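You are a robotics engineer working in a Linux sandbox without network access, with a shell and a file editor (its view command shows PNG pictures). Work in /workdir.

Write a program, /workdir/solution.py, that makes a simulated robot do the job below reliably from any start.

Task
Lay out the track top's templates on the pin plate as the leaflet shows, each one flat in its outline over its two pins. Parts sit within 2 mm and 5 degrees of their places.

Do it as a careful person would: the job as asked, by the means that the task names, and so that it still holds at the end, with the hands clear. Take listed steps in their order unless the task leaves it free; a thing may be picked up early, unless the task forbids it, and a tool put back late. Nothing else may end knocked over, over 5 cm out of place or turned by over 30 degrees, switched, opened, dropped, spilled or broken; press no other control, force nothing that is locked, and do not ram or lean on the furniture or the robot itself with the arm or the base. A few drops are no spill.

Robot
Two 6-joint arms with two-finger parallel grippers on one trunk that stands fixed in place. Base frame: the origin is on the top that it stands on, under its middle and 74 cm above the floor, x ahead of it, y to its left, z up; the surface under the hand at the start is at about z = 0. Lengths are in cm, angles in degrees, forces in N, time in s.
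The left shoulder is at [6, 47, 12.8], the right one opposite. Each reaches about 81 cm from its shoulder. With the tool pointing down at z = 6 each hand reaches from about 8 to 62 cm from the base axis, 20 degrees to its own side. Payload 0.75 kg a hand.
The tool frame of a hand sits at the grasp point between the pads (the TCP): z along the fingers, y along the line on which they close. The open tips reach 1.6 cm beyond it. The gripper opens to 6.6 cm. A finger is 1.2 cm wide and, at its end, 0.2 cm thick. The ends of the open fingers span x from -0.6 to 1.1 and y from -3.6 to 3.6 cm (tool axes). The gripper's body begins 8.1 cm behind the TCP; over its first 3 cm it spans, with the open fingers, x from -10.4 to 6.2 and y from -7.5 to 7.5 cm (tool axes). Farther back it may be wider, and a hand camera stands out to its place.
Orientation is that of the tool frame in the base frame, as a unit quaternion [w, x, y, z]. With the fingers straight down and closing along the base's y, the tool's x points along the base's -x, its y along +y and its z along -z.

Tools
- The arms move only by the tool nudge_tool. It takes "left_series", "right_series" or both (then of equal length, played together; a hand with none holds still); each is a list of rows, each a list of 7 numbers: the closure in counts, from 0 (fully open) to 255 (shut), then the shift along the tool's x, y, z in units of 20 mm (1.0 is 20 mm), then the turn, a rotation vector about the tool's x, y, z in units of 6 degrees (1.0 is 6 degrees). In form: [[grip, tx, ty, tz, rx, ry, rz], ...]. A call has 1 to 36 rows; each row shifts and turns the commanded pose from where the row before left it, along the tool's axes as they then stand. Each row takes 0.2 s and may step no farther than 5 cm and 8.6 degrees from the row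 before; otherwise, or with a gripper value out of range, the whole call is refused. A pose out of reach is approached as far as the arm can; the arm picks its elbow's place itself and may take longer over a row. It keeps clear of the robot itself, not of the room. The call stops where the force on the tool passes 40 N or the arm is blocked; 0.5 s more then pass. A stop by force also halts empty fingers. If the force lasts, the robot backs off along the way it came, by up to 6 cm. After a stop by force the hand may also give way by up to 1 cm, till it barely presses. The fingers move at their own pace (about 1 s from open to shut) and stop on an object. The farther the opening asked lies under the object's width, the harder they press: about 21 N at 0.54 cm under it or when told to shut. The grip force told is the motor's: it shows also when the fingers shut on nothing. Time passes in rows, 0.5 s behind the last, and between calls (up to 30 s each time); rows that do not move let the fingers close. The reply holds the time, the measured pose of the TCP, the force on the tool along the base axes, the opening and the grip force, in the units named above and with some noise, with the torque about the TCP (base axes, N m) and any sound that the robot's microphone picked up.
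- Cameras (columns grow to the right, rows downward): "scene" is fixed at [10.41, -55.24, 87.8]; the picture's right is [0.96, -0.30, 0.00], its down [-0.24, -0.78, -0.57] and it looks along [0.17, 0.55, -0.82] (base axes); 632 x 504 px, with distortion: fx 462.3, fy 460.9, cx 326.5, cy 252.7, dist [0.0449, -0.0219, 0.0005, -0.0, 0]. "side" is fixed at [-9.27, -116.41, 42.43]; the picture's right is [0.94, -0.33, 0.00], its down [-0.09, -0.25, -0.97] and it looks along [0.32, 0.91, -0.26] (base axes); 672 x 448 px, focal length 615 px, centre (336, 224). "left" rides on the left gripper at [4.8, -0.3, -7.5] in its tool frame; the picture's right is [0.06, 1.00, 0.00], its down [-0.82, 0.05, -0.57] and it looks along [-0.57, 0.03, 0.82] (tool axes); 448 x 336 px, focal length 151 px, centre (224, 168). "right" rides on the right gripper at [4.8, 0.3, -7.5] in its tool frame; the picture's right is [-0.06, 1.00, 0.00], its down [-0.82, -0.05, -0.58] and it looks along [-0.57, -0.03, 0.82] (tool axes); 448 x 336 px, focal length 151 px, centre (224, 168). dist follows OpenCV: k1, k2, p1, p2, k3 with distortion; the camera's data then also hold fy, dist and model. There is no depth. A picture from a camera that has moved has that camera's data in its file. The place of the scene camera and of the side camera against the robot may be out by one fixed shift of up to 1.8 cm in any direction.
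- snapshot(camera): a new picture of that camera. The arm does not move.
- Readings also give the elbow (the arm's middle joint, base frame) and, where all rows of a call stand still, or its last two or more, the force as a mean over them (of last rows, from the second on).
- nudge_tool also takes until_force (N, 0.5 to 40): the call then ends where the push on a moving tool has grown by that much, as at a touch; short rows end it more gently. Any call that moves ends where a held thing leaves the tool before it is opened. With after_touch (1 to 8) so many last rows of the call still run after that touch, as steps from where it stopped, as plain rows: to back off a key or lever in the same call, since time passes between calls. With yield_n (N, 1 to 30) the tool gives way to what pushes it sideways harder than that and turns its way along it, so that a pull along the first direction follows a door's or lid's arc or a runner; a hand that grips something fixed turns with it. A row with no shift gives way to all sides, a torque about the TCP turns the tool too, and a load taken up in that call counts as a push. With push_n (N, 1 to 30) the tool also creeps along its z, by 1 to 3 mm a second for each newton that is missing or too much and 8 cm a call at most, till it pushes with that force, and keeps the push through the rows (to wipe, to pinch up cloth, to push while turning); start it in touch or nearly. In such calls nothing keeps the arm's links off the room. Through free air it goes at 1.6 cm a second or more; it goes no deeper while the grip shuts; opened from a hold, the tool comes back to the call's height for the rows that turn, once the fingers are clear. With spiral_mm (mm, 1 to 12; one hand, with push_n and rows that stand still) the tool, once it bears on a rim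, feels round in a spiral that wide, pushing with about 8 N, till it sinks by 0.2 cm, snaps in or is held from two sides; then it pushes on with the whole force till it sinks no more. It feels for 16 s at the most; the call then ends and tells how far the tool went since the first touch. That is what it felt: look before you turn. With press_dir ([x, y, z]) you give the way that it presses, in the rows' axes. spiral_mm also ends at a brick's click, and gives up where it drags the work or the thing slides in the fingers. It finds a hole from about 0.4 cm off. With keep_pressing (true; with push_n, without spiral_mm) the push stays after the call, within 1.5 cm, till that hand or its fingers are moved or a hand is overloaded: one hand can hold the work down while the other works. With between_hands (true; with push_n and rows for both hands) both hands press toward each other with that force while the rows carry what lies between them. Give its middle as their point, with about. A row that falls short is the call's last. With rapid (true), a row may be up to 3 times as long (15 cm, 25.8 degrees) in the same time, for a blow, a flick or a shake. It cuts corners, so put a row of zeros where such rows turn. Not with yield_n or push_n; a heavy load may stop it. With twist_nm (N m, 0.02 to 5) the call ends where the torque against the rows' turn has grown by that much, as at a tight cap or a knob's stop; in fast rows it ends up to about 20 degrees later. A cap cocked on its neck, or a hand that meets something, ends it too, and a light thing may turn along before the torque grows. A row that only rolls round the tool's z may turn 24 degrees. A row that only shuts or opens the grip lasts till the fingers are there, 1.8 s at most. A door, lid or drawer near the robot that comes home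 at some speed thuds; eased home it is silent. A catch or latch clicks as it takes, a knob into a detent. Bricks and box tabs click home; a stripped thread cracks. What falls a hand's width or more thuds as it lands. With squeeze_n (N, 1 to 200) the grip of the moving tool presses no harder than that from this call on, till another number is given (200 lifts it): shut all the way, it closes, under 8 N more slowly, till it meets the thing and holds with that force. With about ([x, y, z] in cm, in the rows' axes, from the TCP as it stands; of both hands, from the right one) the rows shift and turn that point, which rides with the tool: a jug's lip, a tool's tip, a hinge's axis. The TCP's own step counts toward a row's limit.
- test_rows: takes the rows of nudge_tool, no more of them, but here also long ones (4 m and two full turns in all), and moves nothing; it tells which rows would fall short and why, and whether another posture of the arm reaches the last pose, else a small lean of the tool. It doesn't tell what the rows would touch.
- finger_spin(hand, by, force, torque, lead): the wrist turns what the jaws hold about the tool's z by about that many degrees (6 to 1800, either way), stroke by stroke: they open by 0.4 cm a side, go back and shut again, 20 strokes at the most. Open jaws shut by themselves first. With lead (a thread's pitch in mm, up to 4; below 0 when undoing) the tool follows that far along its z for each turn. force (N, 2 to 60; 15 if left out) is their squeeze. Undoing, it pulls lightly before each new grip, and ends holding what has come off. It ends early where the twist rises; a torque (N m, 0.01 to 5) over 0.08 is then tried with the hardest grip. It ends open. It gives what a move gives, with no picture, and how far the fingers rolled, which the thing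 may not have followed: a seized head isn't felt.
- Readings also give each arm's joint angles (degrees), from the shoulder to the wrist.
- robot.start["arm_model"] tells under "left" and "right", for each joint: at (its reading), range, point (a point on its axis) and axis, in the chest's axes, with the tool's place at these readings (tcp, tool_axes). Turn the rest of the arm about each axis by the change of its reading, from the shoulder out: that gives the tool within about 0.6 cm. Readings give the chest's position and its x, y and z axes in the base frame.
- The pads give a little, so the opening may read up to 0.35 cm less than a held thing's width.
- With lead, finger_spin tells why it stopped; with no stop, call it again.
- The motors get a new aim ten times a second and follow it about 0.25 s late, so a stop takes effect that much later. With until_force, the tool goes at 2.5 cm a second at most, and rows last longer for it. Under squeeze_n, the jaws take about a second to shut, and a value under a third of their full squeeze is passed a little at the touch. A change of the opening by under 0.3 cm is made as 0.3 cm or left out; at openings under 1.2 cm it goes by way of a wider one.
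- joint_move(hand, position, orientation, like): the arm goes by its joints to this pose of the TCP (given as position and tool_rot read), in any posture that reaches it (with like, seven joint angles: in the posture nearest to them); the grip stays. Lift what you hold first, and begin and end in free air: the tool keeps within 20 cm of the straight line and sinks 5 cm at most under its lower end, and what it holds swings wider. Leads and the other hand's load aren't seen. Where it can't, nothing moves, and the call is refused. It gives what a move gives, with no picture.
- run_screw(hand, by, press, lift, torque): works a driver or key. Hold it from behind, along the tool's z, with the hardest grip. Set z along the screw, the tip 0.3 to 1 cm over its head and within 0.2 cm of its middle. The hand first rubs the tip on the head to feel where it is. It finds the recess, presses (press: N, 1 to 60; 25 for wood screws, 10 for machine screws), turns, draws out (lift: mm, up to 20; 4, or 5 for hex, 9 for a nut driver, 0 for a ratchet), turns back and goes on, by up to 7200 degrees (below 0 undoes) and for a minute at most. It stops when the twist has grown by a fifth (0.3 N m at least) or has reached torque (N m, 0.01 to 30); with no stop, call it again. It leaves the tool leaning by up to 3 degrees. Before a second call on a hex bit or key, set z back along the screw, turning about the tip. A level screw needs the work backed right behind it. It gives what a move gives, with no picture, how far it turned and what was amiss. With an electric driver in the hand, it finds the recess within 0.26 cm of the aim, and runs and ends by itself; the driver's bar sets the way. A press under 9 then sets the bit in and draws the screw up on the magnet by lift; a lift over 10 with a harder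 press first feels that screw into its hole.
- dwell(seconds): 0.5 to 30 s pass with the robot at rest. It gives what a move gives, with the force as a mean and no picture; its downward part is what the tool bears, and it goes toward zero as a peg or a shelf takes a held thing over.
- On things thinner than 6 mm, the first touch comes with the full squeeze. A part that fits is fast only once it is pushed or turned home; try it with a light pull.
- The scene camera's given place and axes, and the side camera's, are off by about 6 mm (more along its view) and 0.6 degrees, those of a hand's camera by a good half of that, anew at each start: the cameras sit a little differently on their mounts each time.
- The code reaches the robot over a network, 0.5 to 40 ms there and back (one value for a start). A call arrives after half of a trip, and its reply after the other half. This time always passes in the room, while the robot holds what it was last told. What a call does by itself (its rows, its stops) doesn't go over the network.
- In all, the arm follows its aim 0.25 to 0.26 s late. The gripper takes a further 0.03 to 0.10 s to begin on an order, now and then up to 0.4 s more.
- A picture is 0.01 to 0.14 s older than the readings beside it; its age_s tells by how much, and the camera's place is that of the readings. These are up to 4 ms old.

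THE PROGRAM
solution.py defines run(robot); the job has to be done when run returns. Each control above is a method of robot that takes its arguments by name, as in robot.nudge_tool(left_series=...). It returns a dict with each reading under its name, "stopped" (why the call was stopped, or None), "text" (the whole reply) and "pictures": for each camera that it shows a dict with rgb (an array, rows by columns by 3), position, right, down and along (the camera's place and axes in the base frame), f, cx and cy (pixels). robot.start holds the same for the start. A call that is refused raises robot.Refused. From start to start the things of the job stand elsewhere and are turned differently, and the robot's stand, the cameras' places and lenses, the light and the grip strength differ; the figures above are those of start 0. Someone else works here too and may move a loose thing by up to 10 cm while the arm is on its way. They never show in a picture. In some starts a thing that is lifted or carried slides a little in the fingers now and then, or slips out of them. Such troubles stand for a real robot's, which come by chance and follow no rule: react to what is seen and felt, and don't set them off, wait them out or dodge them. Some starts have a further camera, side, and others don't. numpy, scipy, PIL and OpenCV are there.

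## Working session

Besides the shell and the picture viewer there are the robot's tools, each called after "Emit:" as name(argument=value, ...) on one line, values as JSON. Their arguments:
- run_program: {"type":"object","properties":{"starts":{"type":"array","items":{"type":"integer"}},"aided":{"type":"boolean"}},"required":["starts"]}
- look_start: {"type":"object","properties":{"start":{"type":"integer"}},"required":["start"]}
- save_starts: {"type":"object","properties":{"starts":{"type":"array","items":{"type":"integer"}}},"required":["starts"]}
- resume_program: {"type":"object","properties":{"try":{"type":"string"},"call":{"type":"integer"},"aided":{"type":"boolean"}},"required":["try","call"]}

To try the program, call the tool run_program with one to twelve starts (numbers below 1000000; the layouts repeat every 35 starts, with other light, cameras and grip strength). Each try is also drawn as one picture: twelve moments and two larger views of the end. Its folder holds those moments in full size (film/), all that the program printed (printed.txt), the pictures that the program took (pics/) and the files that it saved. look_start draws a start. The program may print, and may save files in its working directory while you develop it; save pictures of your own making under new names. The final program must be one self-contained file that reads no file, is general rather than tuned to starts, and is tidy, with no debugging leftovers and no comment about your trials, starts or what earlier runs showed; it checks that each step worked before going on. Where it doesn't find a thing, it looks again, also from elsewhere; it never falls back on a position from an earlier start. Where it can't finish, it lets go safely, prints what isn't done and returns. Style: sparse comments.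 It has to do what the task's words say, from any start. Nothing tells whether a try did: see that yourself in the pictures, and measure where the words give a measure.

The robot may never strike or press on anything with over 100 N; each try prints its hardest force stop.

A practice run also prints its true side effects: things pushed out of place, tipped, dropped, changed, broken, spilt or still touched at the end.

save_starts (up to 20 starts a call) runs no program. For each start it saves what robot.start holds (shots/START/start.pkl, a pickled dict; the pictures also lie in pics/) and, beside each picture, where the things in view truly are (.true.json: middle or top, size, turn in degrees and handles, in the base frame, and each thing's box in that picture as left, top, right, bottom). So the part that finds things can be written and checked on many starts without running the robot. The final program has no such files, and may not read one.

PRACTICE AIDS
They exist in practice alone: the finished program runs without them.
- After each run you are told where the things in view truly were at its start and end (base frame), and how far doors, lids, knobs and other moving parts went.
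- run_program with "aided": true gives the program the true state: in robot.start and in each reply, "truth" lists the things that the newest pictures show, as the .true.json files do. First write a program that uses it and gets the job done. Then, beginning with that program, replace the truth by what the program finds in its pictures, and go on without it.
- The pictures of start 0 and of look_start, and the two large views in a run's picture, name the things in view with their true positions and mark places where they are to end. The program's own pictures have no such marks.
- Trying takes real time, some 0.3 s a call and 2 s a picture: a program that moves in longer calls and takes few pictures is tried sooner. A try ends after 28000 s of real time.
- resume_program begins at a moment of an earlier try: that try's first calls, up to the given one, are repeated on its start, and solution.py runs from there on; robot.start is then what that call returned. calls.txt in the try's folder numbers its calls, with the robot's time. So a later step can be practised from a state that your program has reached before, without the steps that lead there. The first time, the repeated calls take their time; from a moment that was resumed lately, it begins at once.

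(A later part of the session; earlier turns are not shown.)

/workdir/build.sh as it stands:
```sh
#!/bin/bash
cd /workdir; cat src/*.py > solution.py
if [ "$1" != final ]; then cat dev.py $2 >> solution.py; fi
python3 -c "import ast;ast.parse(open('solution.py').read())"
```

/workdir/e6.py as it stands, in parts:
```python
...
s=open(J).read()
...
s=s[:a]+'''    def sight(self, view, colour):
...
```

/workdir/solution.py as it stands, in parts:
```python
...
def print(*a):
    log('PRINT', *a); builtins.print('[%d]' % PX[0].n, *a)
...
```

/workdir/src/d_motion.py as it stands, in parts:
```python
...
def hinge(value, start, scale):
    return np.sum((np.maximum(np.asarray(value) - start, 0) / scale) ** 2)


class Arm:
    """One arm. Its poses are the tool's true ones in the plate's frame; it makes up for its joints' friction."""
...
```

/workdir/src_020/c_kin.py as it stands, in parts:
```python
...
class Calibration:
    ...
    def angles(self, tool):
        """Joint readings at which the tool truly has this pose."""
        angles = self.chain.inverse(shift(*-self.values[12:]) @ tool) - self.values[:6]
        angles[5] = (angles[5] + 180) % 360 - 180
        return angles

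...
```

Emit:
run_program(starts=[2126,1,9], aided=true)

```text
start 2126: the program ran to its end; ended at 495 s after 404 calls; force stops 0; side effects: none; picture: runs/025_start2126/film.png
truly, at the start (base frame, cm): back template middle [13.8, 23.9, 1.7], turned -54.0 degrees; left front template middle [19.8, -20.9, 1.9], turned 120.0 degrees; right front template middle [15.3, 35.7, 1.9], turned 105.0 degrees; sleeve template middle [38.2, 21.9, 1.9], turned 95.0 degrees; sleeve template middle [20.1, -34.2, 1.9], turned -146.0 degrees; left hood template middle [34.0, -21.8, 1.9], turned -80.0 degrees; right hood template middle [39.4, 35.1, 1.9], turned 131.0 degrees; pocket template middle [48.4, 39.0, 1.6], turned 94.0 degrees; pocket template middle [30.0, -30.1, 1.9], turned -172.0 degrees; collar template middle [46.5, -31.7, 1.9], turned -144.0 degrees; hem band template middle [40.0, 10.6, 1.9], turned 17.0 degrees; lay plan board middle [31.2, 0.5, 0.5], turned -90.0 degrees; pin plate middle [26.0, 0.5, 1.9], turned -90.0 degrees; lay plan leaflet middle [59.0, -1.7, 13.3], turned -91.0 degrees
truly, at the end (base frame, cm): back template middle [29.8, 6.6, 3.1], turned -90.0 degrees; left front template middle [29.8, 12.7, 3.1], turned -90.0 degrees; right front template middle [29.8, 0.5, 3.1], turned -90.0 degrees; sleeve template middle [29.8, -4.8, 3.1], turned -90.0 degrees; sleeve template middle [29.8, -10.1, 3.1], turned 90.0 degrees; left hood template middle [21.5, 12.2, 3.1], turned -90.0 degrees; right hood template middle [21.5, 7.3, 3.1], turned -90.0 degrees; pocket template middle [22.6, 2.5, 3.1], turned -90.0 degrees; pocket template middle [22.6, -1.5, 3.1], turned -90.0 degrees; collar template middle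 [22.9, -8.7, 3.1], turned -180.0 degrees; hem band template middle [19.0, -1.2, 3.1], turned 0.0 degrees; ribbon reel middle [31.7, -71.0, 1.0], turned -75.0 degrees
[404] All templates lie in their outlines.

start 1: the program ran to its end; ended at 490 s after 401 calls; force stops 0; side effects: none; picture: runs/025_start1/film.png
truly, at the start (base frame, cm): back template middle [26.7, 26.9, 1.9], turned 107.0 degrees; left front template middle [27.2, -20.7, 1.9], turned -95.0 degrees; right front template middle [20.0, 40.4, 1.7], turned 45.0 degrees; sleeve template middle [47.9, 16.7, 1.9], turned -34.0 degrees; sleeve template middle [29.4, -32.0, 1.9], turned 174.0 degrees; left hood template middle [46.2, -12.2, 1.9], turned 75.0 degrees; right hood template middle [49.4, 39.8, 1.8], turned 3.0 degrees; pocket template middle [50.6, 29.8, 1.9], turned -65.0 degrees; pocket template middle [53.7, -33.7, 1.5], turned 149.0 degrees; collar template middle [46.3, -37.7, 1.9], turned -9.0 degrees; hem band template middle [46.8, -19.4, 1.9], turned 74.0 degrees; pin plate middle [31.0, 0.5, 1.9], turned -90.0 degrees; lay plan board middle [36.2, 0.5, 0.5], turned -90.0 degrees; lay plan leaflet middle [64.6, 3.7, 13.3], turned -89.0 degrees
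truly, at the end (base frame, cm): back template middle [34.8, 6.5, 3.1], turned -90.0 degrees; left front template middle [34.9, 12.6, 3.1], turned -90.0 degrees; right front template middle [34.8, 0.5, 3.1], turned -90.0 degrees; sleeve template middle [34.8, -4.8, 3.1], turned -90.0 degrees; sleeve template middle [34.8, -10.1, 3.1], turned 90.0 degrees; left hood template middle [26.4, 12.2, 3.1], turned -90.0 degrees; right hood template middle [26.5, 7.2, 3.1], turned -90.0 degrees; pocket template middle [27.6, 2.4, 3.1], turned -90.0 degrees; pocket template middle [27.6, -1.5, 3.1], turned -90.0 degrees; collar template middle [27.9, -8.7, 3.1], turned -180.0 degrees; hem band template middle [24.0, -1.2, 3.1], turned 0.0 degrees; ribbon reel middle [36.7, -71.0, 1.0], turned -75.0 degrees
[401] All templates lie in their outlines.

start 9: the program ran to its end; ended at 499 s after 412 calls; force stops 0; side effects: none; picture: runs/025_start9/film.png
truly, at the start (base frame, cm): back template middle [24.2, 26.4, 1.9], turned 94.0 degrees; left front template middle [28.7, -20.1, 1.9], turned 80.0 degrees; right front template middle [19.2, 36.8, 1.7], turned 100.0 degrees; sleeve template middle [38.4, 21.5, 1.9], turned 107.0 degrees; sleeve template middle [27.8, -36.8, 1.9], turned -99.0 degrees; left hood template middle [39.0, -21.8, 1.9], turned -80.0 degrees; right hood template middle [38.1, 30.2, 1.9], turned -105.0 degrees; pocket template middle [46.5, 30.6, 1.9], turned -12.0 degrees; pocket template middle [38.4, -31.0, 1.9], turned -110.0 degrees; collar template middle [46.8, -33.4, 1.9], turned -50.0 degrees; hem band template middle [47.8, -19.9, 1.9], turned -146.0 degrees; pin plate middle [31.0, 0.5, 1.9], turned -90.0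 degrees; lay plan board middle [36.2, 0.5, 0.5], turned -90.0 degrees; lay plan leaflet middle [63.9, 3.4, 13.3], turned -89.0 degrees
truly, at the end (base frame, cm): back template middle [34.8, 6.6, 3.1], turned -90.0 degrees; left front template middle [34.8, 12.7, 3.1], turned -90.0 degrees; right front template middle [34.8, 0.5, 3.1], turned -90.0 degrees; sleeve template middle [34.8, -4.8, 3.1], turned -90.0 degrees; sleeve template middle [34.8, -10.1, 3.1], turned 90.0 degrees; left hood template middle [26.5, 12.2, 3.1], turned -90.0 degrees; right hood template middle [26.5, 7.3, 3.1], turned -90.0 degrees; pocket template middle [27.6, 2.5, 3.1], turned -90.0 degrees; pocket template middle [27.6, -1.5, 3.1], turned -90.0 degrees; collar template middle [28.0, -8.7, 3.1], turned 180.0 degrees; hem band template middle [24.0, -1.2, 3.1], turned 0.0 degrees; ribbon reel middle [36.7, -71.0, 1.0], turned -75.0 degrees
[412] All templates lie in their outlines.
```

```bash
cd /workdir && grep -h -E "plan right front|STOPPED|PRINT" runs/025_*/log.txt | cut -c1-190
```

```text
[118 167s] plan right front [-10.98  39.73   0.53] yaw 137.1 tilt 9.4 59 -> 1.85 left gyaw 180 lean 20 right front
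[401 490s] PRINT All templates lie in their outlines.
[114 168s] plan right front [-10.65  35.21   0.87] yaw -166.3 tilt 2.3 88 -> 4.54 left gyaw 90 lean 20 REST [-3.  23.   0.9] yaw 90.0 tilt 0.0
[132 189s] plan right front [-3.  23.   0.9] yaw 90.0 tilt 0.0 inf -> 0.00 left gyaw 0 lean 0 right front
[404 495s] PRINT All templates lie in their outlines.
[115 170s] plan right front [-11.75  36.36   0.59] yaw -169.6 tilt 7.6 78 -> 3.05 left gyaw 180 lean 20 right front
[412 499s] PRINT All templates lie in their outlines.
```

```bash
cd /workdir && cat > nogap.py <<'EOF'

BASE_GAP = 5.0
_strain = Arm.strain
def strain2(s, tool):
    bend = s.calibration.angles(tool)[2] - np.degrees(s.chain.crank)
    return _strain(s, tool) - hinge(bend, 128, 6)
Arm.strain = strain2
EOF
./build.sh dev nogap.py
```

```text
(no output)
```

Emit:
run_program(starts=[2126,1,9], aided=true)

```text
start 2126: the program ran to its end; ended at 501 s after 404 calls; force stops 0; side effects: none; picture: runs/026_start2126/film.png
truly, at the start (base frame, cm): back template middle [13.8, 23.9, 1.7], turned -54.0 degrees; left front template middle [19.8, -20.9, 1.9], turned 120.0 degrees; right front template middle [15.3, 35.7, 1.9], turned 105.0 degrees; sleeve template middle [38.2, 21.9, 1.9], turned 95.0 degrees; sleeve template middle [20.1, -34.2, 1.9], turned -146.0 degrees; left hood template middle [34.0, -21.8, 1.9], turned -80.0 degrees; right hood template middle [39.4, 35.1, 1.9], turned 131.0 degrees; pocket template middle [48.4, 39.0, 1.6], turned 94.0 degrees; pocket template middle [30.0, -30.1, 1.9], turned -172.0 degrees; collar template middle [46.5, -31.7, 1.9], turned -144.0 degrees; hem band template middle [40.0, 10.6, 1.9], turned 17.0 degrees; lay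 plan board middle [31.2, 0.5, 0.5], turned -90.0 degrees; pin plate middle [26.0, 0.5, 1.9], turned -90.0 degrees; lay plan leaflet middle [59.0, -1.7, 13.3], turned -91.0 degrees
truly, at the end (base frame, cm): back template middle [29.8, 6.6, 3.1], turned -90.0 degrees; left front template middle [29.8, 12.6, 3.1], turned -90.0 degrees; right front template middle [29.8, 0.5, 3.1], turned -90.0 degrees; sleeve template middle [29.8, -4.8, 3.1], turned -90.0 degrees; sleeve template middle [29.8, -10.1, 3.1], turned 90.0 degrees; left hood template middle [21.5, 12.2, 3.1], turned -90.0 degrees; right hood template middle [21.5, 7.2, 3.1], turned -90.0 degrees; pocket template middle [22.6, 2.5, 3.1], turned -90.0 degrees; pocket template middle [22.6, -1.5, 3.1], turned -90.0 degrees; collar template middle [23.0, -8.7, 3.1], turned -180.0 degrees; hem band template middle [19.0, -1.2, 3.1], turned 0.0 degrees; ribbon reel middle [31.7, -71.0, 1.0], turned -75.0 degrees
[115] REFUSED joint_move it found no way there; nothing moved
[115] the left arm refused a move: it found no way there; nothing moved
[124] the left arm fell short
[128] the left arm was stopped: stopped in row 3 (left hand): the arm was blocked (arm near the robot's body); the commanded pose is now the measured one
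[403] All templates lie in their outlines.

start 1: the program ran to its end; ended at 543 s after 464 calls; force stops 0; side effects: none; picture: runs/026_start1/film.png
truly, at the start (base frame, cm): back template middle [26.7, 26.9, 1.9], turned 107.0 degrees; left front template middle [27.2, -20.7, 1.9], turned -95.0 degrees; right front template middle [20.0, 40.4, 1.7], turned 45.0 degrees; sleeve template middle [47.9, 16.7, 1.9], turned -34.0 degrees; sleeve template middle [29.4, -32.0, 1.9], turned 174.0 degrees; left hood template middle [46.2, -12.2, 1.9], turned 75.0 degrees; right hood template middle [49.4, 39.8, 1.8], turned 3.0 degrees; pocket template middle [50.6, 29.8, 1.9], turned -65.0 degrees; pocket template middle [53.7, -33.7, 1.5], turned 149.0 degrees; collar template middle [46.3, -37.7, 1.9], turned -9.0 degrees; hem band template middle [46.8, -19.4, 1.9], turned 74.0 degrees; pin plate middle [31.0, 0.5, 1.9], turned -90.0 degrees; lay plan board middle [36.2, 0.5, 0.5], turned -90.0 degrees; lay plan leaflet middle [64.6, 3.7, 13.3], turned -89.0 degrees
truly, at the end (base frame, cm): back template middle [34.7, 6.7, 3.1], turned -90.0 degrees; left front template middle [34.8, 12.7, 3.1], turned -90.0 degrees; right front template middle [34.8, 0.5, 3.1], turned -90.0 degrees; sleeve template middle [34.8, -4.8, 3.1], turned -90.0 degrees; sleeve template middle [34.8, -10.1, 3.1], turned 90.0 degrees; left hood template middle [26.5, 12.2, 3.1], turned -90.0 degrees; right hood template middle [26.4, 7.4, 3.1], turned -90.0 degrees; pocket template middle [27.6, 2.6, 3.1], turned -90.0 degrees; pocket template middle [27.6, -1.4, 3.1], turned -90.0 degrees; collar template middle [28.0, -8.7, 3.1], turned 180.0 degrees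; hem band template middle [24.0, -1.1, 3.1], turned 0.0 degrees; ribbon reel middle [36.7, -71.0, 1.0], turned -75.0 degrees
[48] the back has moved
[129] the left arm fell short
[139] the left arm fell short
[464] All templates lie in their outlines.

start 9: the program ran to its end; ended at 516 s after 432 calls; force stops 0; side effects: none; picture: runs/026_start9/film.png
truly, at the start (base frame, cm): back template middle [24.2, 26.4, 1.9], turned 94.0 degrees; left front template middle [28.7, -20.1, 1.9], turned 80.0 degrees; right front template middle [19.2, 36.8, 1.7], turned 100.0 degrees; sleeve template middle [38.4, 21.5, 1.9], turned 107.0 degrees; sleeve template middle [27.8, -36.8, 1.9], turned -99.0 degrees; left hood template middle [39.0, -21.8, 1.9], turned -80.0 degrees; right hood template middle [38.1, 30.2, 1.9], turned -105.0 degrees; pocket template middle [46.5, 30.6, 1.9], turned -12.0 degrees; pocket template middle [38.4, -31.0, 1.9], turned -110.0 degrees; collar template middle [46.8, -33.4, 1.9], turned -50.0 degrees; hem band template middle [47.8, -19.9, 1.9], turned -146.0 degrees; pin plate middle [31.0, 0.5, 1.9], turned -90.0 degrees; lay plan board middle [36.2, 0.5, 0.5], turned -90.0 degrees; lay plan leaflet middle [63.9, 3.4, 13.3], turned -89.0 degrees
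truly, at the end (base frame, cm): back template middle [34.9, 6.5, 3.1], turned -90.0 degrees; left front template middle [34.9, 12.6, 3.1], turned -90.0 degrees; right front template middle [34.9, 0.4, 3.1], turned -90.0 degrees; sleeve template middle [34.8, -4.8, 3.1], turned -90.0 degrees; sleeve template middle [34.8, -10.1, 3.1], turned 90.0 degrees; left hood template middle [26.5, 12.2, 3.1], turned -89.0 degrees; right hood template middle [26.5, 7.3, 3.1], turned -90.0 degrees; pocket template middle [27.6, 2.5, 3.1], turned -90.0 degrees; pocket template middle [27.6, -1.5, 3.1], turned -90.0 degrees; collar template middle [28.0, -8.7, 3.1], turned -180.0 degrees; hem band template middle [24.0, -1.2, 3.1], turned 0.0 degrees; ribbon reel middle [36.7, -71.0, 1.0], turned -75.0 degrees
[121] the left arm fell short
[127] the right front is not where it was
[432] All templates lie in their outlines.
```

```bash
cd /workdir && grep -h -E "plan right front|STOPPED|PRINT" runs/026_*/log.txt | cut -c1-190
```

```text
[48 84s] PRINT the back has moved
[122 179s] plan right front [-10.98  39.75   0.49] yaw 137.0 tilt 10.3 52 -> 0.05 left gyaw 0 lean 0 right front
[129 192s] STOPPED (short) left hand out of reach, approached as fa row 1 (row 1: the arm would meet the robot's body; short by 0.6 cm and 0.0 degrees)
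[129 192s] PRINT the left arm fell short
[132 195s] plan right front [-10.87  39.63   0.75] yaw 136.5 tilt 11.1 116 -> 0.06 left gyaw 180 lean 0 right front
[139 206s] STOPPED (short) left hand out of reach, approached as fa row 1 (row 1: the arm would meet the robot's body; short by 0.8 cm and 1.0 degrees)
[139 206s] PRINT the left arm fell short
[142 209s] plan right front [-10.84  39.59   0.66] yaw 136.6 tilt 11.7 127 -> 1.16 left gyaw 180 lean 20 right front
[464 543s] PRINT All templates lie in their outlines.
[114 167s] plan right front [-10.67  35.18   0.92] yaw -166.4 tilt 2.6 87 -> 0.70 left gyaw 180 lean 20 right front
[115 170s] STOPPED (short) left hand out of reach, approached as fa row 12 (row 12: the arm would meet the robot's body; short by 0.8 cm and 1.0 degrees)
[115 170s] PRINT REFUSED joint_move it found no way there; nothing moved
[115 170s] PRINT the left arm refused a move: it found no way there; nothing moved
[120 174s] plan right front [-10.69  35.17   0.9 ] yaw -165.5 tilt 1.3 127 -> 1.18 left gyaw 0 lean -20 right front
[121 181s] STOPPED (short) left hand out of reach, approached as fa row 30 (row 30: the arm would meet the robot's body; short by 1.0 cm and 0.0 degrees)
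[124 183s] STOPPED (short) left hand out of reach, approached as fa row 1 (row 1: the arm would meet the robot's body; short by 1.2 cm and 0.0 degrees)
[124 183s] PRINT the left arm fell short
[126 185s] plan right front [-10.71  35.17   0.9 ] yaw -165.3 tilt 0.1 110 -> 2.62 left gyaw 0 lean -10 right front
[128 187s] STOPPED stopped in row 3 (left hand): the arm was blocked (arm near the robot's body); the commanded pose is now the measured one
[128 187s] PRINT the left arm was stopped: stopped in row 3 (left hand): the arm was blocked (arm near the robot's body); the commanded pose is now the measured one
[133 196s] plan right front [-10.7   35.16   0.9 ] yaw -165.4 tilt 1.3 128 -> 2.97 left gyaw 90 lean 20 REST [-3.  31.   0.9] yaw 0.0 tilt 0.0
[151 219s] plan right front [-3.  31.   0.9] yaw 0.0 tilt 0.0 inf -> 0.00 left gyaw 0 lean 0 right front
[403 501s] PRINT All templates lie in their outlines.
[118 168s] plan right front [-11.78  36.38   0.59] yaw -169.3 tilt 7.4 75 -> 0.33 left gyaw 180 lean 10 right front
[121 175s] STOPPED (short) left hand out of reach, approached as fa row 2 (row 2: the arm would meet the robot's body; short by 0.9 cm and 1.0 degrees)
[121 175s] PRINT the left arm fell short
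[124 178s] plan right front [-11.79  36.35   0.64] yaw -170.1 tilt 10.2 130 -> 1.05 left gyaw 0 lean -20 right front
[127 186s] PRINT the right front is not where it was
[131 194s] plan right front [-11.73  36.33   0.77] yaw -170.2 tilt 9.5 116 -> 2.00 left gyaw 180 lean 20 right front
[432 516s] PRINT All templates lie in their outlines.
```

```bash
cd /workdir && ./build.sh final && awk 'length>120{print FILENAME": "FNR}' solution.py; python3 -m pyflakes solution.py 2>&1 | head; grep -n -E "pickle|open\(|truth|log\(" solution.py; cp solution.py final_027.py; python3 -c "
for l in (26,1,9,20,15,11,22,18,23,28,2,34): print(3115+l, (3115+l)%35, end='; ')"
```

```text
python3.13: No module named pyflakes
197:        light = np.log(self.rgb.mean(2) + .05)
3141 26; 3116 1; 3124 9; 3135 20; 3130 15; 3126 11; 3137 22; 3133 18; 3138 23; 3143 28; 3117 2; 3149 34; 
```

Emit:
run_program(starts=[3141,3116,3124,3135,3130,3126,3137,3133,3138,3143,3176,3149])

```text
start 3141: the program ran to its end; ended at 520 s after 439 calls; force stops 0; side effects: none; picture: runs/027_start3141/film.png
truly, at the start (base frame, cm): back template middle [13.8, 23.9, 1.7], turned -54.0 degrees; left front template middle [19.8, -20.9, 1.9], turned 120.0 degrees; right front template middle [15.3, 35.7, 1.9], turned 105.0 degrees; sleeve template middle [38.2, 21.9, 1.9], turned 95.0 degrees; sleeve template middle [20.1, -34.2, 1.9], turned -146.0 degrees; left hood template middle [34.0, -21.8, 1.9], turned -80.0 degrees; right hood template middle [39.4, 35.0, 1.9], turned 130.0 degrees; pocket template middle [48.4, 39.0, 1.6], turned 94.0 degrees; pocket template middle [30.0, -30.1, 1.9], turned -172.0 degrees; collar template middle [46.5, -31.7, 1.9], turned -144.0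 degrees; hem band template middle [40.0, 10.6, 1.9], turned 17.0 degrees; lay plan board middle [31.2, 0.5, 0.5], turned -90.0 degrees; pin plate middle [26.0, 0.5, 1.9], turned -90.0 degrees; lay plan leaflet middle [59.0, -1.7, 13.3], turned -91.0 degrees
truly, at the end (base frame, cm): back template middle [29.8, 6.6, 3.1], turned -90.0 degrees; left front template middle [29.8, 12.7, 3.1], turned -90.0 degrees; right front template middle [29.9, 0.5, 3.1], turned -90.0 degrees; sleeve template middle [29.8, -4.8, 3.1], turned -90.0 degrees; sleeve template middle [29.8, -10.1, 3.1], turned 90.0 degrees; left hood template middle [21.4, 12.2, 3.1], turned -90.0 degrees; right hood template middle [21.4, 7.3, 3.1], turned -90.0 degrees; pocket template middle [22.6, 2.5, 3.1], turned -90.0 degrees; pocket template middle [22.6, -1.5, 3.1], turned -90.0 degrees; collar template middle [22.9, -8.7, 3.1], turned -180.0 degrees; hem band template middle [19.0, -1.2, 3.1], turned 0.0 degrees; ribbon reel middle [31.7, -71.0, 1.0], turned -75.0 degrees
All templates lie in their outlines.

start 3116: the program ran to its end; ended at 491 s after 419 calls; force stops 0; side effects: none; picture: runs/027_start3116/film.png
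truly, at the start (base frame, cm): back template middle [26.7, 26.9, 1.9], turned 107.0 degrees; left front template middle [27.2, -20.7, 1.9], turned -95.0 degrees; right front template middle [20.0, 40.4, 1.7], turned 45.0 degrees; sleeve template middle [47.9, 16.7, 1.9], turned -34.0 degrees; sleeve template middle [29.4, -32.0, 1.9], turned 174.0 degrees; left hood template middle [46.2, -12.2, 1.9], turned 75.0 degrees; right hood template middle [49.4, 39.8, 1.8], turned 3.0 degrees; pocket template middle [50.6, 29.8, 1.9], turned -65.0 degrees; pocket template middle [53.7, -33.7, 1.5], turned 149.0 degrees; collar template middle [46.3, -37.7, 1.9], turned -9.0 degrees; hem band template middle [46.8, -19.4, 1.9], turned 74.0 degrees; pin plate middle [31.0, 0.5, 1.9], turned -90.0 degrees; lay plan board middle [36.2, 0.5, 0.5], turned -90.0 degrees; lay plan leaflet middle [64.6, 3.7, 13.3], turned -89.0 degrees
truly, at the end (base frame, cm): back template middle [34.8, 6.6, 3.1], turned -90.0 degrees; left front template middle [34.9, 12.6, 3.1], turned -90.0 degrees; right front template middle [34.8, 0.5, 3.1], turned -90.0 degrees; sleeve template middle [34.8, -4.8, 3.1], turned -90.0 degrees; sleeve template middle [34.8, -10.1, 3.1], turned 90.0 degrees; left hood template middle [26.5, 12.2, 3.1], turned -90.0 degrees; right hood template middle [26.5, 7.3, 3.1], turned -90.0 degrees; pocket template middle [27.6, 2.5, 3.1], turned -89.0 degrees; pocket template middle [27.6, -1.5, 3.1], turned -90.0 degrees; collar template middle [28.0, -8.7, 3.1], turned 180.0 degrees; hem band template middle [24.0, -1.2, 3.1], turned 0.0 degrees; ribbon reel middle [36.7, -71.0, 1.0], turned -75.0 degrees
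All templates lie in their outlines.

start 3124: the program ran to its end; ended at 502 s after 425 calls; force stops 0; side effects: none; picture: runs/027_start3124/film.png
truly, at the start (base frame, cm): back template middle [24.2, 26.4, 1.9], turned 94.0 degrees; left front template middle [28.7, -20.1, 1.9], turned 80.0 degrees; right front template middle [19.2, 36.8, 1.7], turned 100.0 degrees; sleeve template middle [38.4, 21.5, 1.9], turned 107.0 degrees; sleeve template middle [27.8, -36.8, 1.9], turned -99.0 degrees; left hood template middle [39.0, -21.8, 1.9], turned -80.0 degrees; right hood template middle [38.1, 30.2, 1.9], turned -105.0 degrees; pocket template middle [46.5, 30.6, 1.9], turned -12.0 degrees; pocket template middle [38.4, -31.0, 1.9], turned -110.0 degrees; collar template middle [46.8, -33.4, 1.9], turned -50.0 degrees; hem band template middle [47.8, -19.9, 1.9], turned -146.0 degrees; pin plate middle [31.0, 0.5, 1.9], turned -90.0 degrees; lay plan board middle [36.2, 0.5, 0.5], turned -90.0 degrees; lay plan leaflet middle [63.9, 3.4, 13.3], turned -89.0 degrees
truly, at the end (base frame, cm): back template middle [34.8, 6.6, 3.1], turned -90.0 degrees; left front template middle [34.8, 12.7, 3.1], turned -90.0 degrees; right front template middle [34.8, 0.5, 3.1], turned -90.0 degrees; sleeve template middle [34.8, -4.8, 3.1], turned -90.0 degrees; sleeve template middle [34.8, -10.1, 3.1], turned 90.0 degrees; left hood template middle [26.5, 12.1, 3.1], turned -90.0 degrees; right hood template middle [26.5, 7.3, 3.1], turned -90.0 degrees; pocket template middle [27.6, 2.5, 3.1], turned -90.0 degrees; pocket template middle [27.6, -1.5, 3.1], turned -90.0 degrees; collar template middle [27.9, -8.7, 3.1], turned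 180.0 degrees; hem band template middle [24.0, -1.2, 3.1], turned 0.0 degrees; ribbon reel middle [36.7, -71.0, 1.0], turned -75.0 degrees
All templates lie in their outlines.

start 3135: the program ran to its end; ended at 497 s after 442 calls; force stops 0; side effects: none; picture: runs/027_start3135/film.png
truly, at the start (base frame, cm): back template middle [30.7, 24.4, 1.9], turned -8.0 degrees; left front template middle [18.0, -34.4, 1.4], turned 7.0 degrees; right front template middle [22.5, 37.9, 1.9], turned -102.0 degrees; sleeve template middle [41.0, 22.7, 1.9], turned -98.0 degrees; sleeve template middle [27.5, -36.6, 1.9], turned -25.0 degrees; left hood template middle [48.8, -12.3, 1.9], turned -59.0 degrees; right hood template middle [41.0, 35.3, 1.9], turned 78.0 degrees; pocket template middle [50.0, 37.4, 1.9], turned 34.0 degrees; pocket template middle [50.1, -25.8, 1.9], turned 84.0 degrees; collar template middle [47.1, -33.7, 1.9], turned 19.0 degrees; hem band template middle [50.6, 3.4, 1.9], turned -177.0 degrees; pin plate middle [31.0, 0.5, 1.9], turned -90.0 degrees; lay plan board middle [36.2, 0.5, 0.5], turned -90.0 degrees; lay plan leaflet middle [64.9, 0.7, 13.3], turned -90.0 degrees
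truly, at the end (base frame, cm): back template middle [34.8, 6.6, 3.1], turned -90.0 degrees; left front template middle [34.8, 12.7, 3.1], turned -90.0 degrees; right front template middle [34.8, 0.4, 3.1], turned -90.0 degrees; sleeve template middle [34.8, -4.8, 3.1], turned -90.0 degrees; sleeve template middle [34.8, -10.1, 3.1], turned 90.0 degrees; left hood template middle [26.5, 12.2, 3.1], turned -90.0 degrees; right hood template middle [26.4, 7.2, 3.1], turned -90.0 degrees; pocket template middle [27.6, 2.5, 3.1], turned -90.0 degrees; pocket template middle [27.6, -1.5, 3.1], turned -90.0 degrees; collar template middle [28.0, -8.7, 3.1], turned 180.0 degrees; hem band template middle [24.0, -1.3, 3.1], turned -180.0 degrees; ribbon reel middle [36.7, -71.0, 1.0], turned -75.0 degrees
All templates lie in their outlines.

start 3130: the program ran to its end; ended at 494 s after 408 calls; force stops 0; side effects: none; picture: runs/027_start3130/film.png
truly, at the start (base frame, cm): back template middle [23.9, 24.1, 1.9], turned -135.0 degrees; left front template middle [24.4, -39.7, 1.7], turned 71.0 degrees; right front template middle [19.7, 36.9, 1.8], turned -31.0 degrees; sleeve template middle [36.5, 22.1, 1.9], turned -13.0 degrees; sleeve template middle [23.3, -29.8, 1.9], turned -122.0 degrees; left hood template middle [47.3, -14.8, 1.9], turned 81.0 degrees; right hood template middle [34.8, 40.6, 1.7], turned 31.0 degrees; pocket template middle [49.1, 40.4, 1.6], turned -173.0 degrees; pocket template middle [33.8, -39.3, 1.7], turned 88.0 degrees; collar template middle [43.9, -24.8, 1.9], turned 28.0 degrees; hem band template middle [43.9, -1.2, 1.9], turned -3.0 degrees; pin plate middle [31.0, 0.5, 1.9], turned -90.0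 degrees; lay plan board middle [36.2, 0.5, 0.5], turned -90.0 degrees; lay plan leaflet middle [64.5, 12.6, 13.3], turned -91.0 degrees
truly, at the end (base frame, cm): back template middle [34.9, 6.5, 3.1], turned -90.0 degrees; left front template middle [34.8, 12.7, 3.1], turned -90.0 degrees; right front template middle [34.9, 0.5, 3.1], turned -90.0 degrees; sleeve template middle [34.8, -4.8, 3.1], turned -90.0 degrees; sleeve template middle [34.8, -10.1, 3.1], turned 90.0 degrees; left hood template middle [26.4, 12.2, 3.1], turned -90.0 degrees; right hood template middle [26.5, 7.3, 3.1], turned -90.0 degrees; pocket template middle [27.7, 2.5, 3.1], turned -90.0 degrees; pocket template middle [27.6, -1.5, 3.1], turned -90.0 degrees; collar template middle [28.0, -8.7, 3.1], turned 180.0 degrees; hem band template middle [24.0, -1.2, 3.1], turned 0.0 degrees; ribbon reel middle [36.7, -71.0, 1.0], turned -75.0 degrees
All templates lie in their outlines.

start 3126: the program ran to its end; ended at 466 s after 404 calls; force stops 0; side effects: none; picture: runs/027_start3126/film.png
truly, at the start (base frame, cm): back template middle [21.0, 25.1, 1.9], turned -3.0 degrees; left front template middle [22.2, -20.7, 1.9], turned -95.0 degrees; right front template middle [19.8, 38.7, 1.9], turned 36.0 degrees; sleeve template middle [36.0, 22.7, 1.9], turned -98.0 degrees; sleeve template middle [19.0, -29.4, 1.9], turned 62.0 degrees; left hood template middle [34.0, -21.8, 1.9], turned -80.0 degrees; right hood template middle [34.9, 39.0, 1.9], turned 27.0 degrees; pocket template middle [43.4, 39.5, 1.9], turned 119.0 degrees; pocket template middle [37.6, -30.6, 1.9], turned 99.0 degrees; collar template middle [39.9, -36.0, 1.9], turned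 -100.0 degrees; hem band template middle [44.8, 15.5, 1.9], turned 171.0 degrees; pin plate middle [26.0, 0.5, 1.9], turned -90.0 degrees; lay plan board middle [31.2, 0.5, 0.5], turned -90.0 degrees; lay plan leaflet middle [58.7, 0.5, 13.3], turned -90.0 degrees
truly, at the end (base frame, cm): back template middle [29.8, 6.6, 3.1], turned -90.0 degrees; left front template middle [29.8, 12.8, 3.1], turned -90.0 degrees; right front template middle [29.8, 0.6, 3.1], turned -90.0 degrees; sleeve template middle [29.8, -4.8, 3.1], turned -90.0 degrees; sleeve template middle [29.8, -10.1, 3.1], turned 89.0 degrees; left hood template middle [21.5, 12.2, 3.1], turned -90.0 degrees; right hood template middle [21.5, 7.3, 3.1], turned -90.0 degrees; pocket template middle [22.6, 2.5, 3.1], turned -89.0 degrees; pocket template middle [22.6, -1.5, 3.1], turned -90.0 degrees; collar template middle [22.9, -8.7, 3.1], turned -180.0 degrees; hem band template middle [19.0, -1.1, 3.1], turned 0.0 degrees; ribbon reel middle [31.7, -71.0, 1.0], turned -75.0 degrees
the left front has moved
All templates lie in their outlines.

start 3137: the program ran to its end; ended at 501 s after 416 calls; force stops 0; side effects: none; picture: runs/027_start3137/film.png
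truly, at the start (base frame, cm): back template middle [21.7, 37.9, 1.9], turned 152.0 degrees; left front template middle [27.2, -20.7, 1.9], turned -95.0 degrees; right front template middle [17.8, 24.4, 1.4], turned 7.0 degrees; sleeve template middle [47.8, 21.3, 1.9], turned -1.0 degrees; sleeve template middle [19.9, -34.1, 1.9], turned -122.0 degrees; left hood template middle [40.4, -20.0, 1.9], turned 15.0 degrees; right hood template middle [53.1, 30.4, 1.7], turned -179.0 degrees; pocket template middle [50.6, 37.2, 1.9], turned -85.0 degrees; pocket template middle [39.3, -36.2, 1.9], turned -14.0 degrees; collar template middle [48.4, -33.2, 1.9], turned 14.0 degrees; hem band template middle [47.8, 9.7, 1.9], turned -1.0 degrees; pin plate middle [31.0, 0.5, 1.9], turned -90.0 degrees; lay plan board middle [36.2, 0.5, 0.5], turned -90.0 degrees; lay plan leaflet middle [63.7, 0.5, 13.3], turned -90.0 degrees
truly, at the end (base frame, cm): back template middle [34.8, 6.6, 3.1], turned -90.0 degrees; left front template middle [34.8, 12.6, 3.1], turned -90.0 degrees; right front template middle [34.9, 0.5, 3.1], turned -90.0 degrees; sleeve template middle [34.8, -4.8, 3.1], turned -90.0 degrees; sleeve template middle [34.8, -10.1, 3.1], turned 90.0 degrees; left hood template middle [26.4, 12.2, 3.1], turned -90.0 degrees; right hood template middle [26.5, 7.3, 3.1], turned -90.0 degrees; pocket template middle [27.6, 2.5, 3.1], turned -90.0 degrees; pocket template middle [27.6, -1.5, 3.1], turned -90.0 degrees; collar template middle [28.0, -8.7, 3.1], turned 180.0 degrees; hem band template middle [24.0, -1.3, 3.1], turned 0.0 degrees; ribbon reel middle [36.7, -71.0, 1.0], turned -75.0 degrees
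All templates lie in their outlines.

start 3133: the program ran to its end; ended at 455 s after 369 calls; force stops 0; side effects: none; picture: runs/027_start3133/film.png
truly, at the start (base frame, cm): back template middle [20.8, 23.6, 1.9], turned 134.0 degrees; left front template middle [7.9, -11.9, 1.0], turned 178.0 degrees; right front template middle [20.0, 38.4, 1.9], turned 54.0 degrees; sleeve template middle [46.8, 22.7, 1.9], turned -28.0 degrees; sleeve template middle [27.6, -37.9, 1.9], turned -95.0 degrees; left hood template middle [47.4, -15.2, 1.9], turned 98.0 degrees; right hood template middle [32.8, 29.0, 1.9], turned -63.0 degrees; pocket template middle [50.4, 34.0, 1.9], turned -15.0 degrees; pocket template middle [41.5, -34.7, 1.9], turned 129.0 degrees; collar template middle [44.2, -25.7, 1.9], turned 84.0 degrees; hem band template middle [46.2, 0.5, 1.9], turned 3.0 degrees; pin plate middle [31.0, 0.5, 1.9], turned -90.0 degrees; lay plan board middle [36.2, 0.5, 0.5], turned -90.0 degrees; lay plan leaflet middle [64.4, 0.8, 13.3], turned -91.0 degrees
truly, at the end (base frame, cm): back template middle [34.8, 6.6, 3.1], turned -90.0 degrees; left front template middle [34.8, 12.7, 3.1], turned -90.0 degrees; right front template middle [34.8, 0.5, 3.1], turned -90.0 degrees; sleeve template middle [34.8, -4.8, 3.1], turned -90.0 degrees; sleeve template middle [34.8, -10.1, 3.1], turned 90.0 degrees; left hood template middle [26.5, 12.1, 3.1], turned -90.0 degrees; right hood template middle [26.5, 7.3, 3.1], turned -90.0 degrees; pocket template middle [27.6, 2.5, 3.1], turned -89.0 degrees; pocket template middle [27.6, -1.5, 3.1], turned -90.0 degrees; collar template middle [27.9, -8.7, 3.1], turned 180.0 degrees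; hem band template middle [24.0, -1.3, 3.1], turned 0.0 degrees; ribbon reel middle [36.7, -71.0, 1.0], turned -75.0 degrees
All templates lie in their outlines.

start 3138: the program ran to its end; ended at 473 s after 401 calls; force stops 0; side effects: none; picture: runs/027_start3138/film.png
truly, at the start (base frame, cm): back template middle [17.9, 23.5, 1.9], turned -158.0 degrees; left front template middle [14.2, -21.5, 1.8], turned -67.0 degrees; right front template middle [21.1, 40.0, 1.8], turned 144.0 degrees; sleeve template middle [36.0, 22.7, 1.9], turned -98.0 degrees; sleeve template middle [22.3, -33.5, 1.9], turned -156.0 degrees; left hood template middle [32.5, -21.4, 1.9], turned -133.0 degrees; right hood template middle [31.2, 32.6, 1.9], turned 158.0 degrees; pocket template middle [45.5, 40.5, 1.6], turned -79.0 degrees; pocket template middle [35.5, -32.6, 1.9], turned 34.0 degrees; collar template middle [44.7, -27.9, 1.9], turned 139.0 degrees; hem band template middle [41.2, 0.5, 1.9], turned 3.0 degrees; lay plan board middle [31.2, 0.5, 0.5], turned -90.0 degrees; pin plate middle [26.0, 0.5, 1.9], turned -90.0 degrees; lay plan leaflet middle [59.8, -4.2, 13.3], turned -90.0 degrees
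truly, at the end (base frame, cm): back template middle [29.8, 6.6, 3.1], turned -90.0 degrees; left front template middle [29.8, 12.7, 3.1], turned -90.0 degrees; right front template middle [29.8, 0.5, 3.1], turned -90.0 degrees; sleeve template middle [29.8, -4.8, 3.1], turned -90.0 degrees; sleeve template middle [29.8, -10.2, 3.1], turned 90.0 degrees; left hood template middle [21.4, 12.2, 3.1], turned -90.0 degrees; right hood template middle [21.5, 7.3, 3.1], turned -90.0 degrees; pocket template middle [22.6, 2.5, 3.1], turned -90.0 degrees; pocket template middle [22.6, -1.5, 3.1], turned -90.0 degrees; collar template middle [22.9, -8.7, 3.1], turned -180.0 degrees; hem band template middle [19.0, -1.2, 3.1], turned 180.0 degrees; ribbon reel middle [31.7, -71.0, 1.0], turned -75.0 degrees
the left hood is not where it was
All templates lie in their outlines.

start 3143: the program ran to its end; ended at 509 s after 452 calls; force stops 0; side effects: none; picture: runs/027_start3143/film.png
truly, at the start (base frame, cm): back template middle [16.6, 22.8, 1.5], turned 66.0 degrees; left front template middle [10.5, -21.7, 1.0], turned -177.0 degrees; right front template middle [19.4, 35.8, 1.8], turned -56.0 degrees; sleeve template middle [31.4, 22.3, 1.9], turned 120.0 degrees; sleeve template middle [26.4, -37.4, 1.9], turned -106.0 degrees; left hood template middle [37.1, -21.0, 1.9], turned 11.0 degrees; right hood template middle [44.1, 28.9, 1.9], turned -41.0 degrees; pocket template middle [43.7, 40.5, 1.6], turned -7.0 degrees; pocket template middle [48.6, -24.4, 1.9], turned 117.0 degrees; collar template middle [37.3, -37.9, 1.9], turned -59.0 degrees; hem band template middle [47.7, -11.4, 1.9], turned 137.0 degrees; pin plate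 middle [31.0, 0.5, 1.9], turned -90.0 degrees; lay plan board middle [36.2, 0.5, 0.5], turned -90.0 degrees; lay plan leaflet middle [64.7, -11.5, 13.3], turned -91.0 degrees
truly, at the end (base frame, cm): back template middle [34.8, 6.6, 3.1], turned -90.0 degrees; left front template middle [34.8, 12.7, 3.1], turned -90.0 degrees; right front template middle [34.8, 0.5, 3.1], turned -90.0 degrees; sleeve template middle [34.8, -4.8, 3.1], turned -90.0 degrees; sleeve template middle [34.8, -10.1, 3.1], turned 90.0 degrees; left hood template middle [26.5, 12.2, 3.1], turned -90.0 degrees; right hood template middle [26.4, 7.3, 3.1], turned -90.0 degrees; pocket template middle [27.6, 2.6, 3.1], turned -90.0 degrees; pocket template middle [27.6, -1.5, 3.1], turned -90.0 degrees; collar template middle [27.9, -8.7, 3.1], turned -180.0 degrees; hem band template middle [24.0, -1.2, 3.1], turned -180.0 degrees; ribbon reel middle [36.7, -71.0, 1.0], turned -75.0 degrees
All templates lie in their outlines.

start 3176: the program ran to its end; ended at 503 s after 419 calls; force stops 0; side effects: none; picture: runs/027_start3176/film.png
truly, at the start (base frame, cm): back template middle [13.8, 23.9, 1.7], turned -54.0 degrees; left front template middle [19.8, -20.9, 1.9], turned 120.0 degrees; right front template middle [15.3, 35.7, 1.9], turned 105.0 degrees; sleeve template middle [38.2, 21.9, 1.9], turned 95.0 degrees; sleeve template middle [20.1, -34.2, 1.9], turned -146.0 degrees; left hood template middle [34.0, -21.8, 1.9], turned -80.0 degrees; right hood template middle [39.4, 35.0, 1.9], turned 130.0 degrees; pocket template middle [48.4, 39.0, 1.6], turned 94.0 degrees; pocket template middle [30.0, -30.1, 1.9], turned -172.0 degrees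; collar template middle [46.5, -31.7, 1.9], turned -144.0 degrees; hem band template middle [40.0, 10.6, 1.9], turned 17.0 degrees; pin plate middle [26.0, 0.5, 1.9], turned -90.0 degrees; lay plan board middle [31.2, 0.5, 0.5], turned -90.0 degrees; lay plan leaflet middle [59.0, -1.7, 13.3], turned -91.0 degrees
truly, at the end (base frame, cm): back template middle [29.9, 6.5, 3.1], turned -90.0 degrees; left front template middle [29.8, 12.7, 3.1], turned -90.0 degrees; right front template middle [29.8, 0.5, 3.1], turned -90.0 degrees; sleeve template middle [29.8, -4.8, 3.1], turned -90.0 degrees; sleeve template middle [29.8, -10.1, 3.1], turned 90.0 degrees; left hood template middle [21.5, 12.2, 3.1], turned -90.0 degrees; right hood template middle [21.4, 7.3, 3.1], turned -90.0 degrees; pocket template middle [22.6, 2.5, 3.1], turned -90.0 degrees; pocket template middle [22.6, -1.5, 3.1], turned -90.0 degrees; collar template middle [23.0, -8.7, 3.1], turned 180.0 degrees; hem band template middle [19.0, -1.2, 3.1], turned 0.0 degrees; ribbon reel middle [31.7, -71.0, 1.0], turned -75.0 degrees
All templates lie in their outlines.

start 3149: the program ran to its end; ended at 512 s after 446 calls; force stops 0; side effects: none; picture: runs/027_start3149/film.png
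truly, at the start (base frame, cm): back template middle [23.0, 24.2, 1.9], turned -162.0 degrees; left front template middle [22.5, -20.1, 1.9], turned -97.0 degrees; right front template middle [30.7, 36.9, 1.9], turned -155.0 degrees; sleeve template middle [44.7, 22.8, 1.9], turned -172.0 degrees; sleeve template middle [20.2, -37.3, 1.9], turned -156.0 degrees; left hood template middle [48.2, -13.0, 1.9], turned -69.0 degrees; right hood template middle [48.0, 31.6, 1.9], turned 80.0 degrees; pocket template middle [47.9, 39.3, 1.9], turned -65.0 degrees; pocket template middle [42.0, -37.8, 1.9], turned 1.0 degrees; collar template middle [49.2, -29.1, 1.9], turned -21.0 degrees; hem band template middle [50.4, -0.7, 1.9], turned 14.0 degrees; pin plate middle [31.0, 0.5, 1.9], turned -90.0 degrees; lay plan board middle [36.2, 0.5, 0.5], turned -90.0 degrees; lay plan leaflet middle [64.7, 3.0, 13.3], turned -91.0 degrees
truly, at the end (base frame, cm): back template middle [34.8, 6.5, 3.1], turned -90.0 degrees; left front template middle [34.9, 12.7, 3.1], turned -90.0 degrees; right front template middle [34.8, 0.5, 3.1], turned -90.0 degrees; sleeve template middle [34.8, -4.8, 3.1], turned -90.0 degrees; sleeve template middle [34.8, -10.1, 3.1], turned 90.0 degrees; left hood template middle [26.5, 12.1, 3.1], turned -90.0 degrees; right hood template middle [26.5, 7.3, 3.1], turned -90.0 degrees; pocket template middle [27.6, 2.5, 3.1], turned -89.0 degrees; pocket template middle [27.6, -1.5, 3.1], turned -90.0 degrees; collar template middle [27.9, -8.7, 3.1], turned 180.0 degrees; hem band template middle [24.0, -1.2, 3.1], turned 0.0 degrees; ribbon reel middle [36.7, -71.0, 1.0], turned -75.0 degrees
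All templates lie in their outlines.
```

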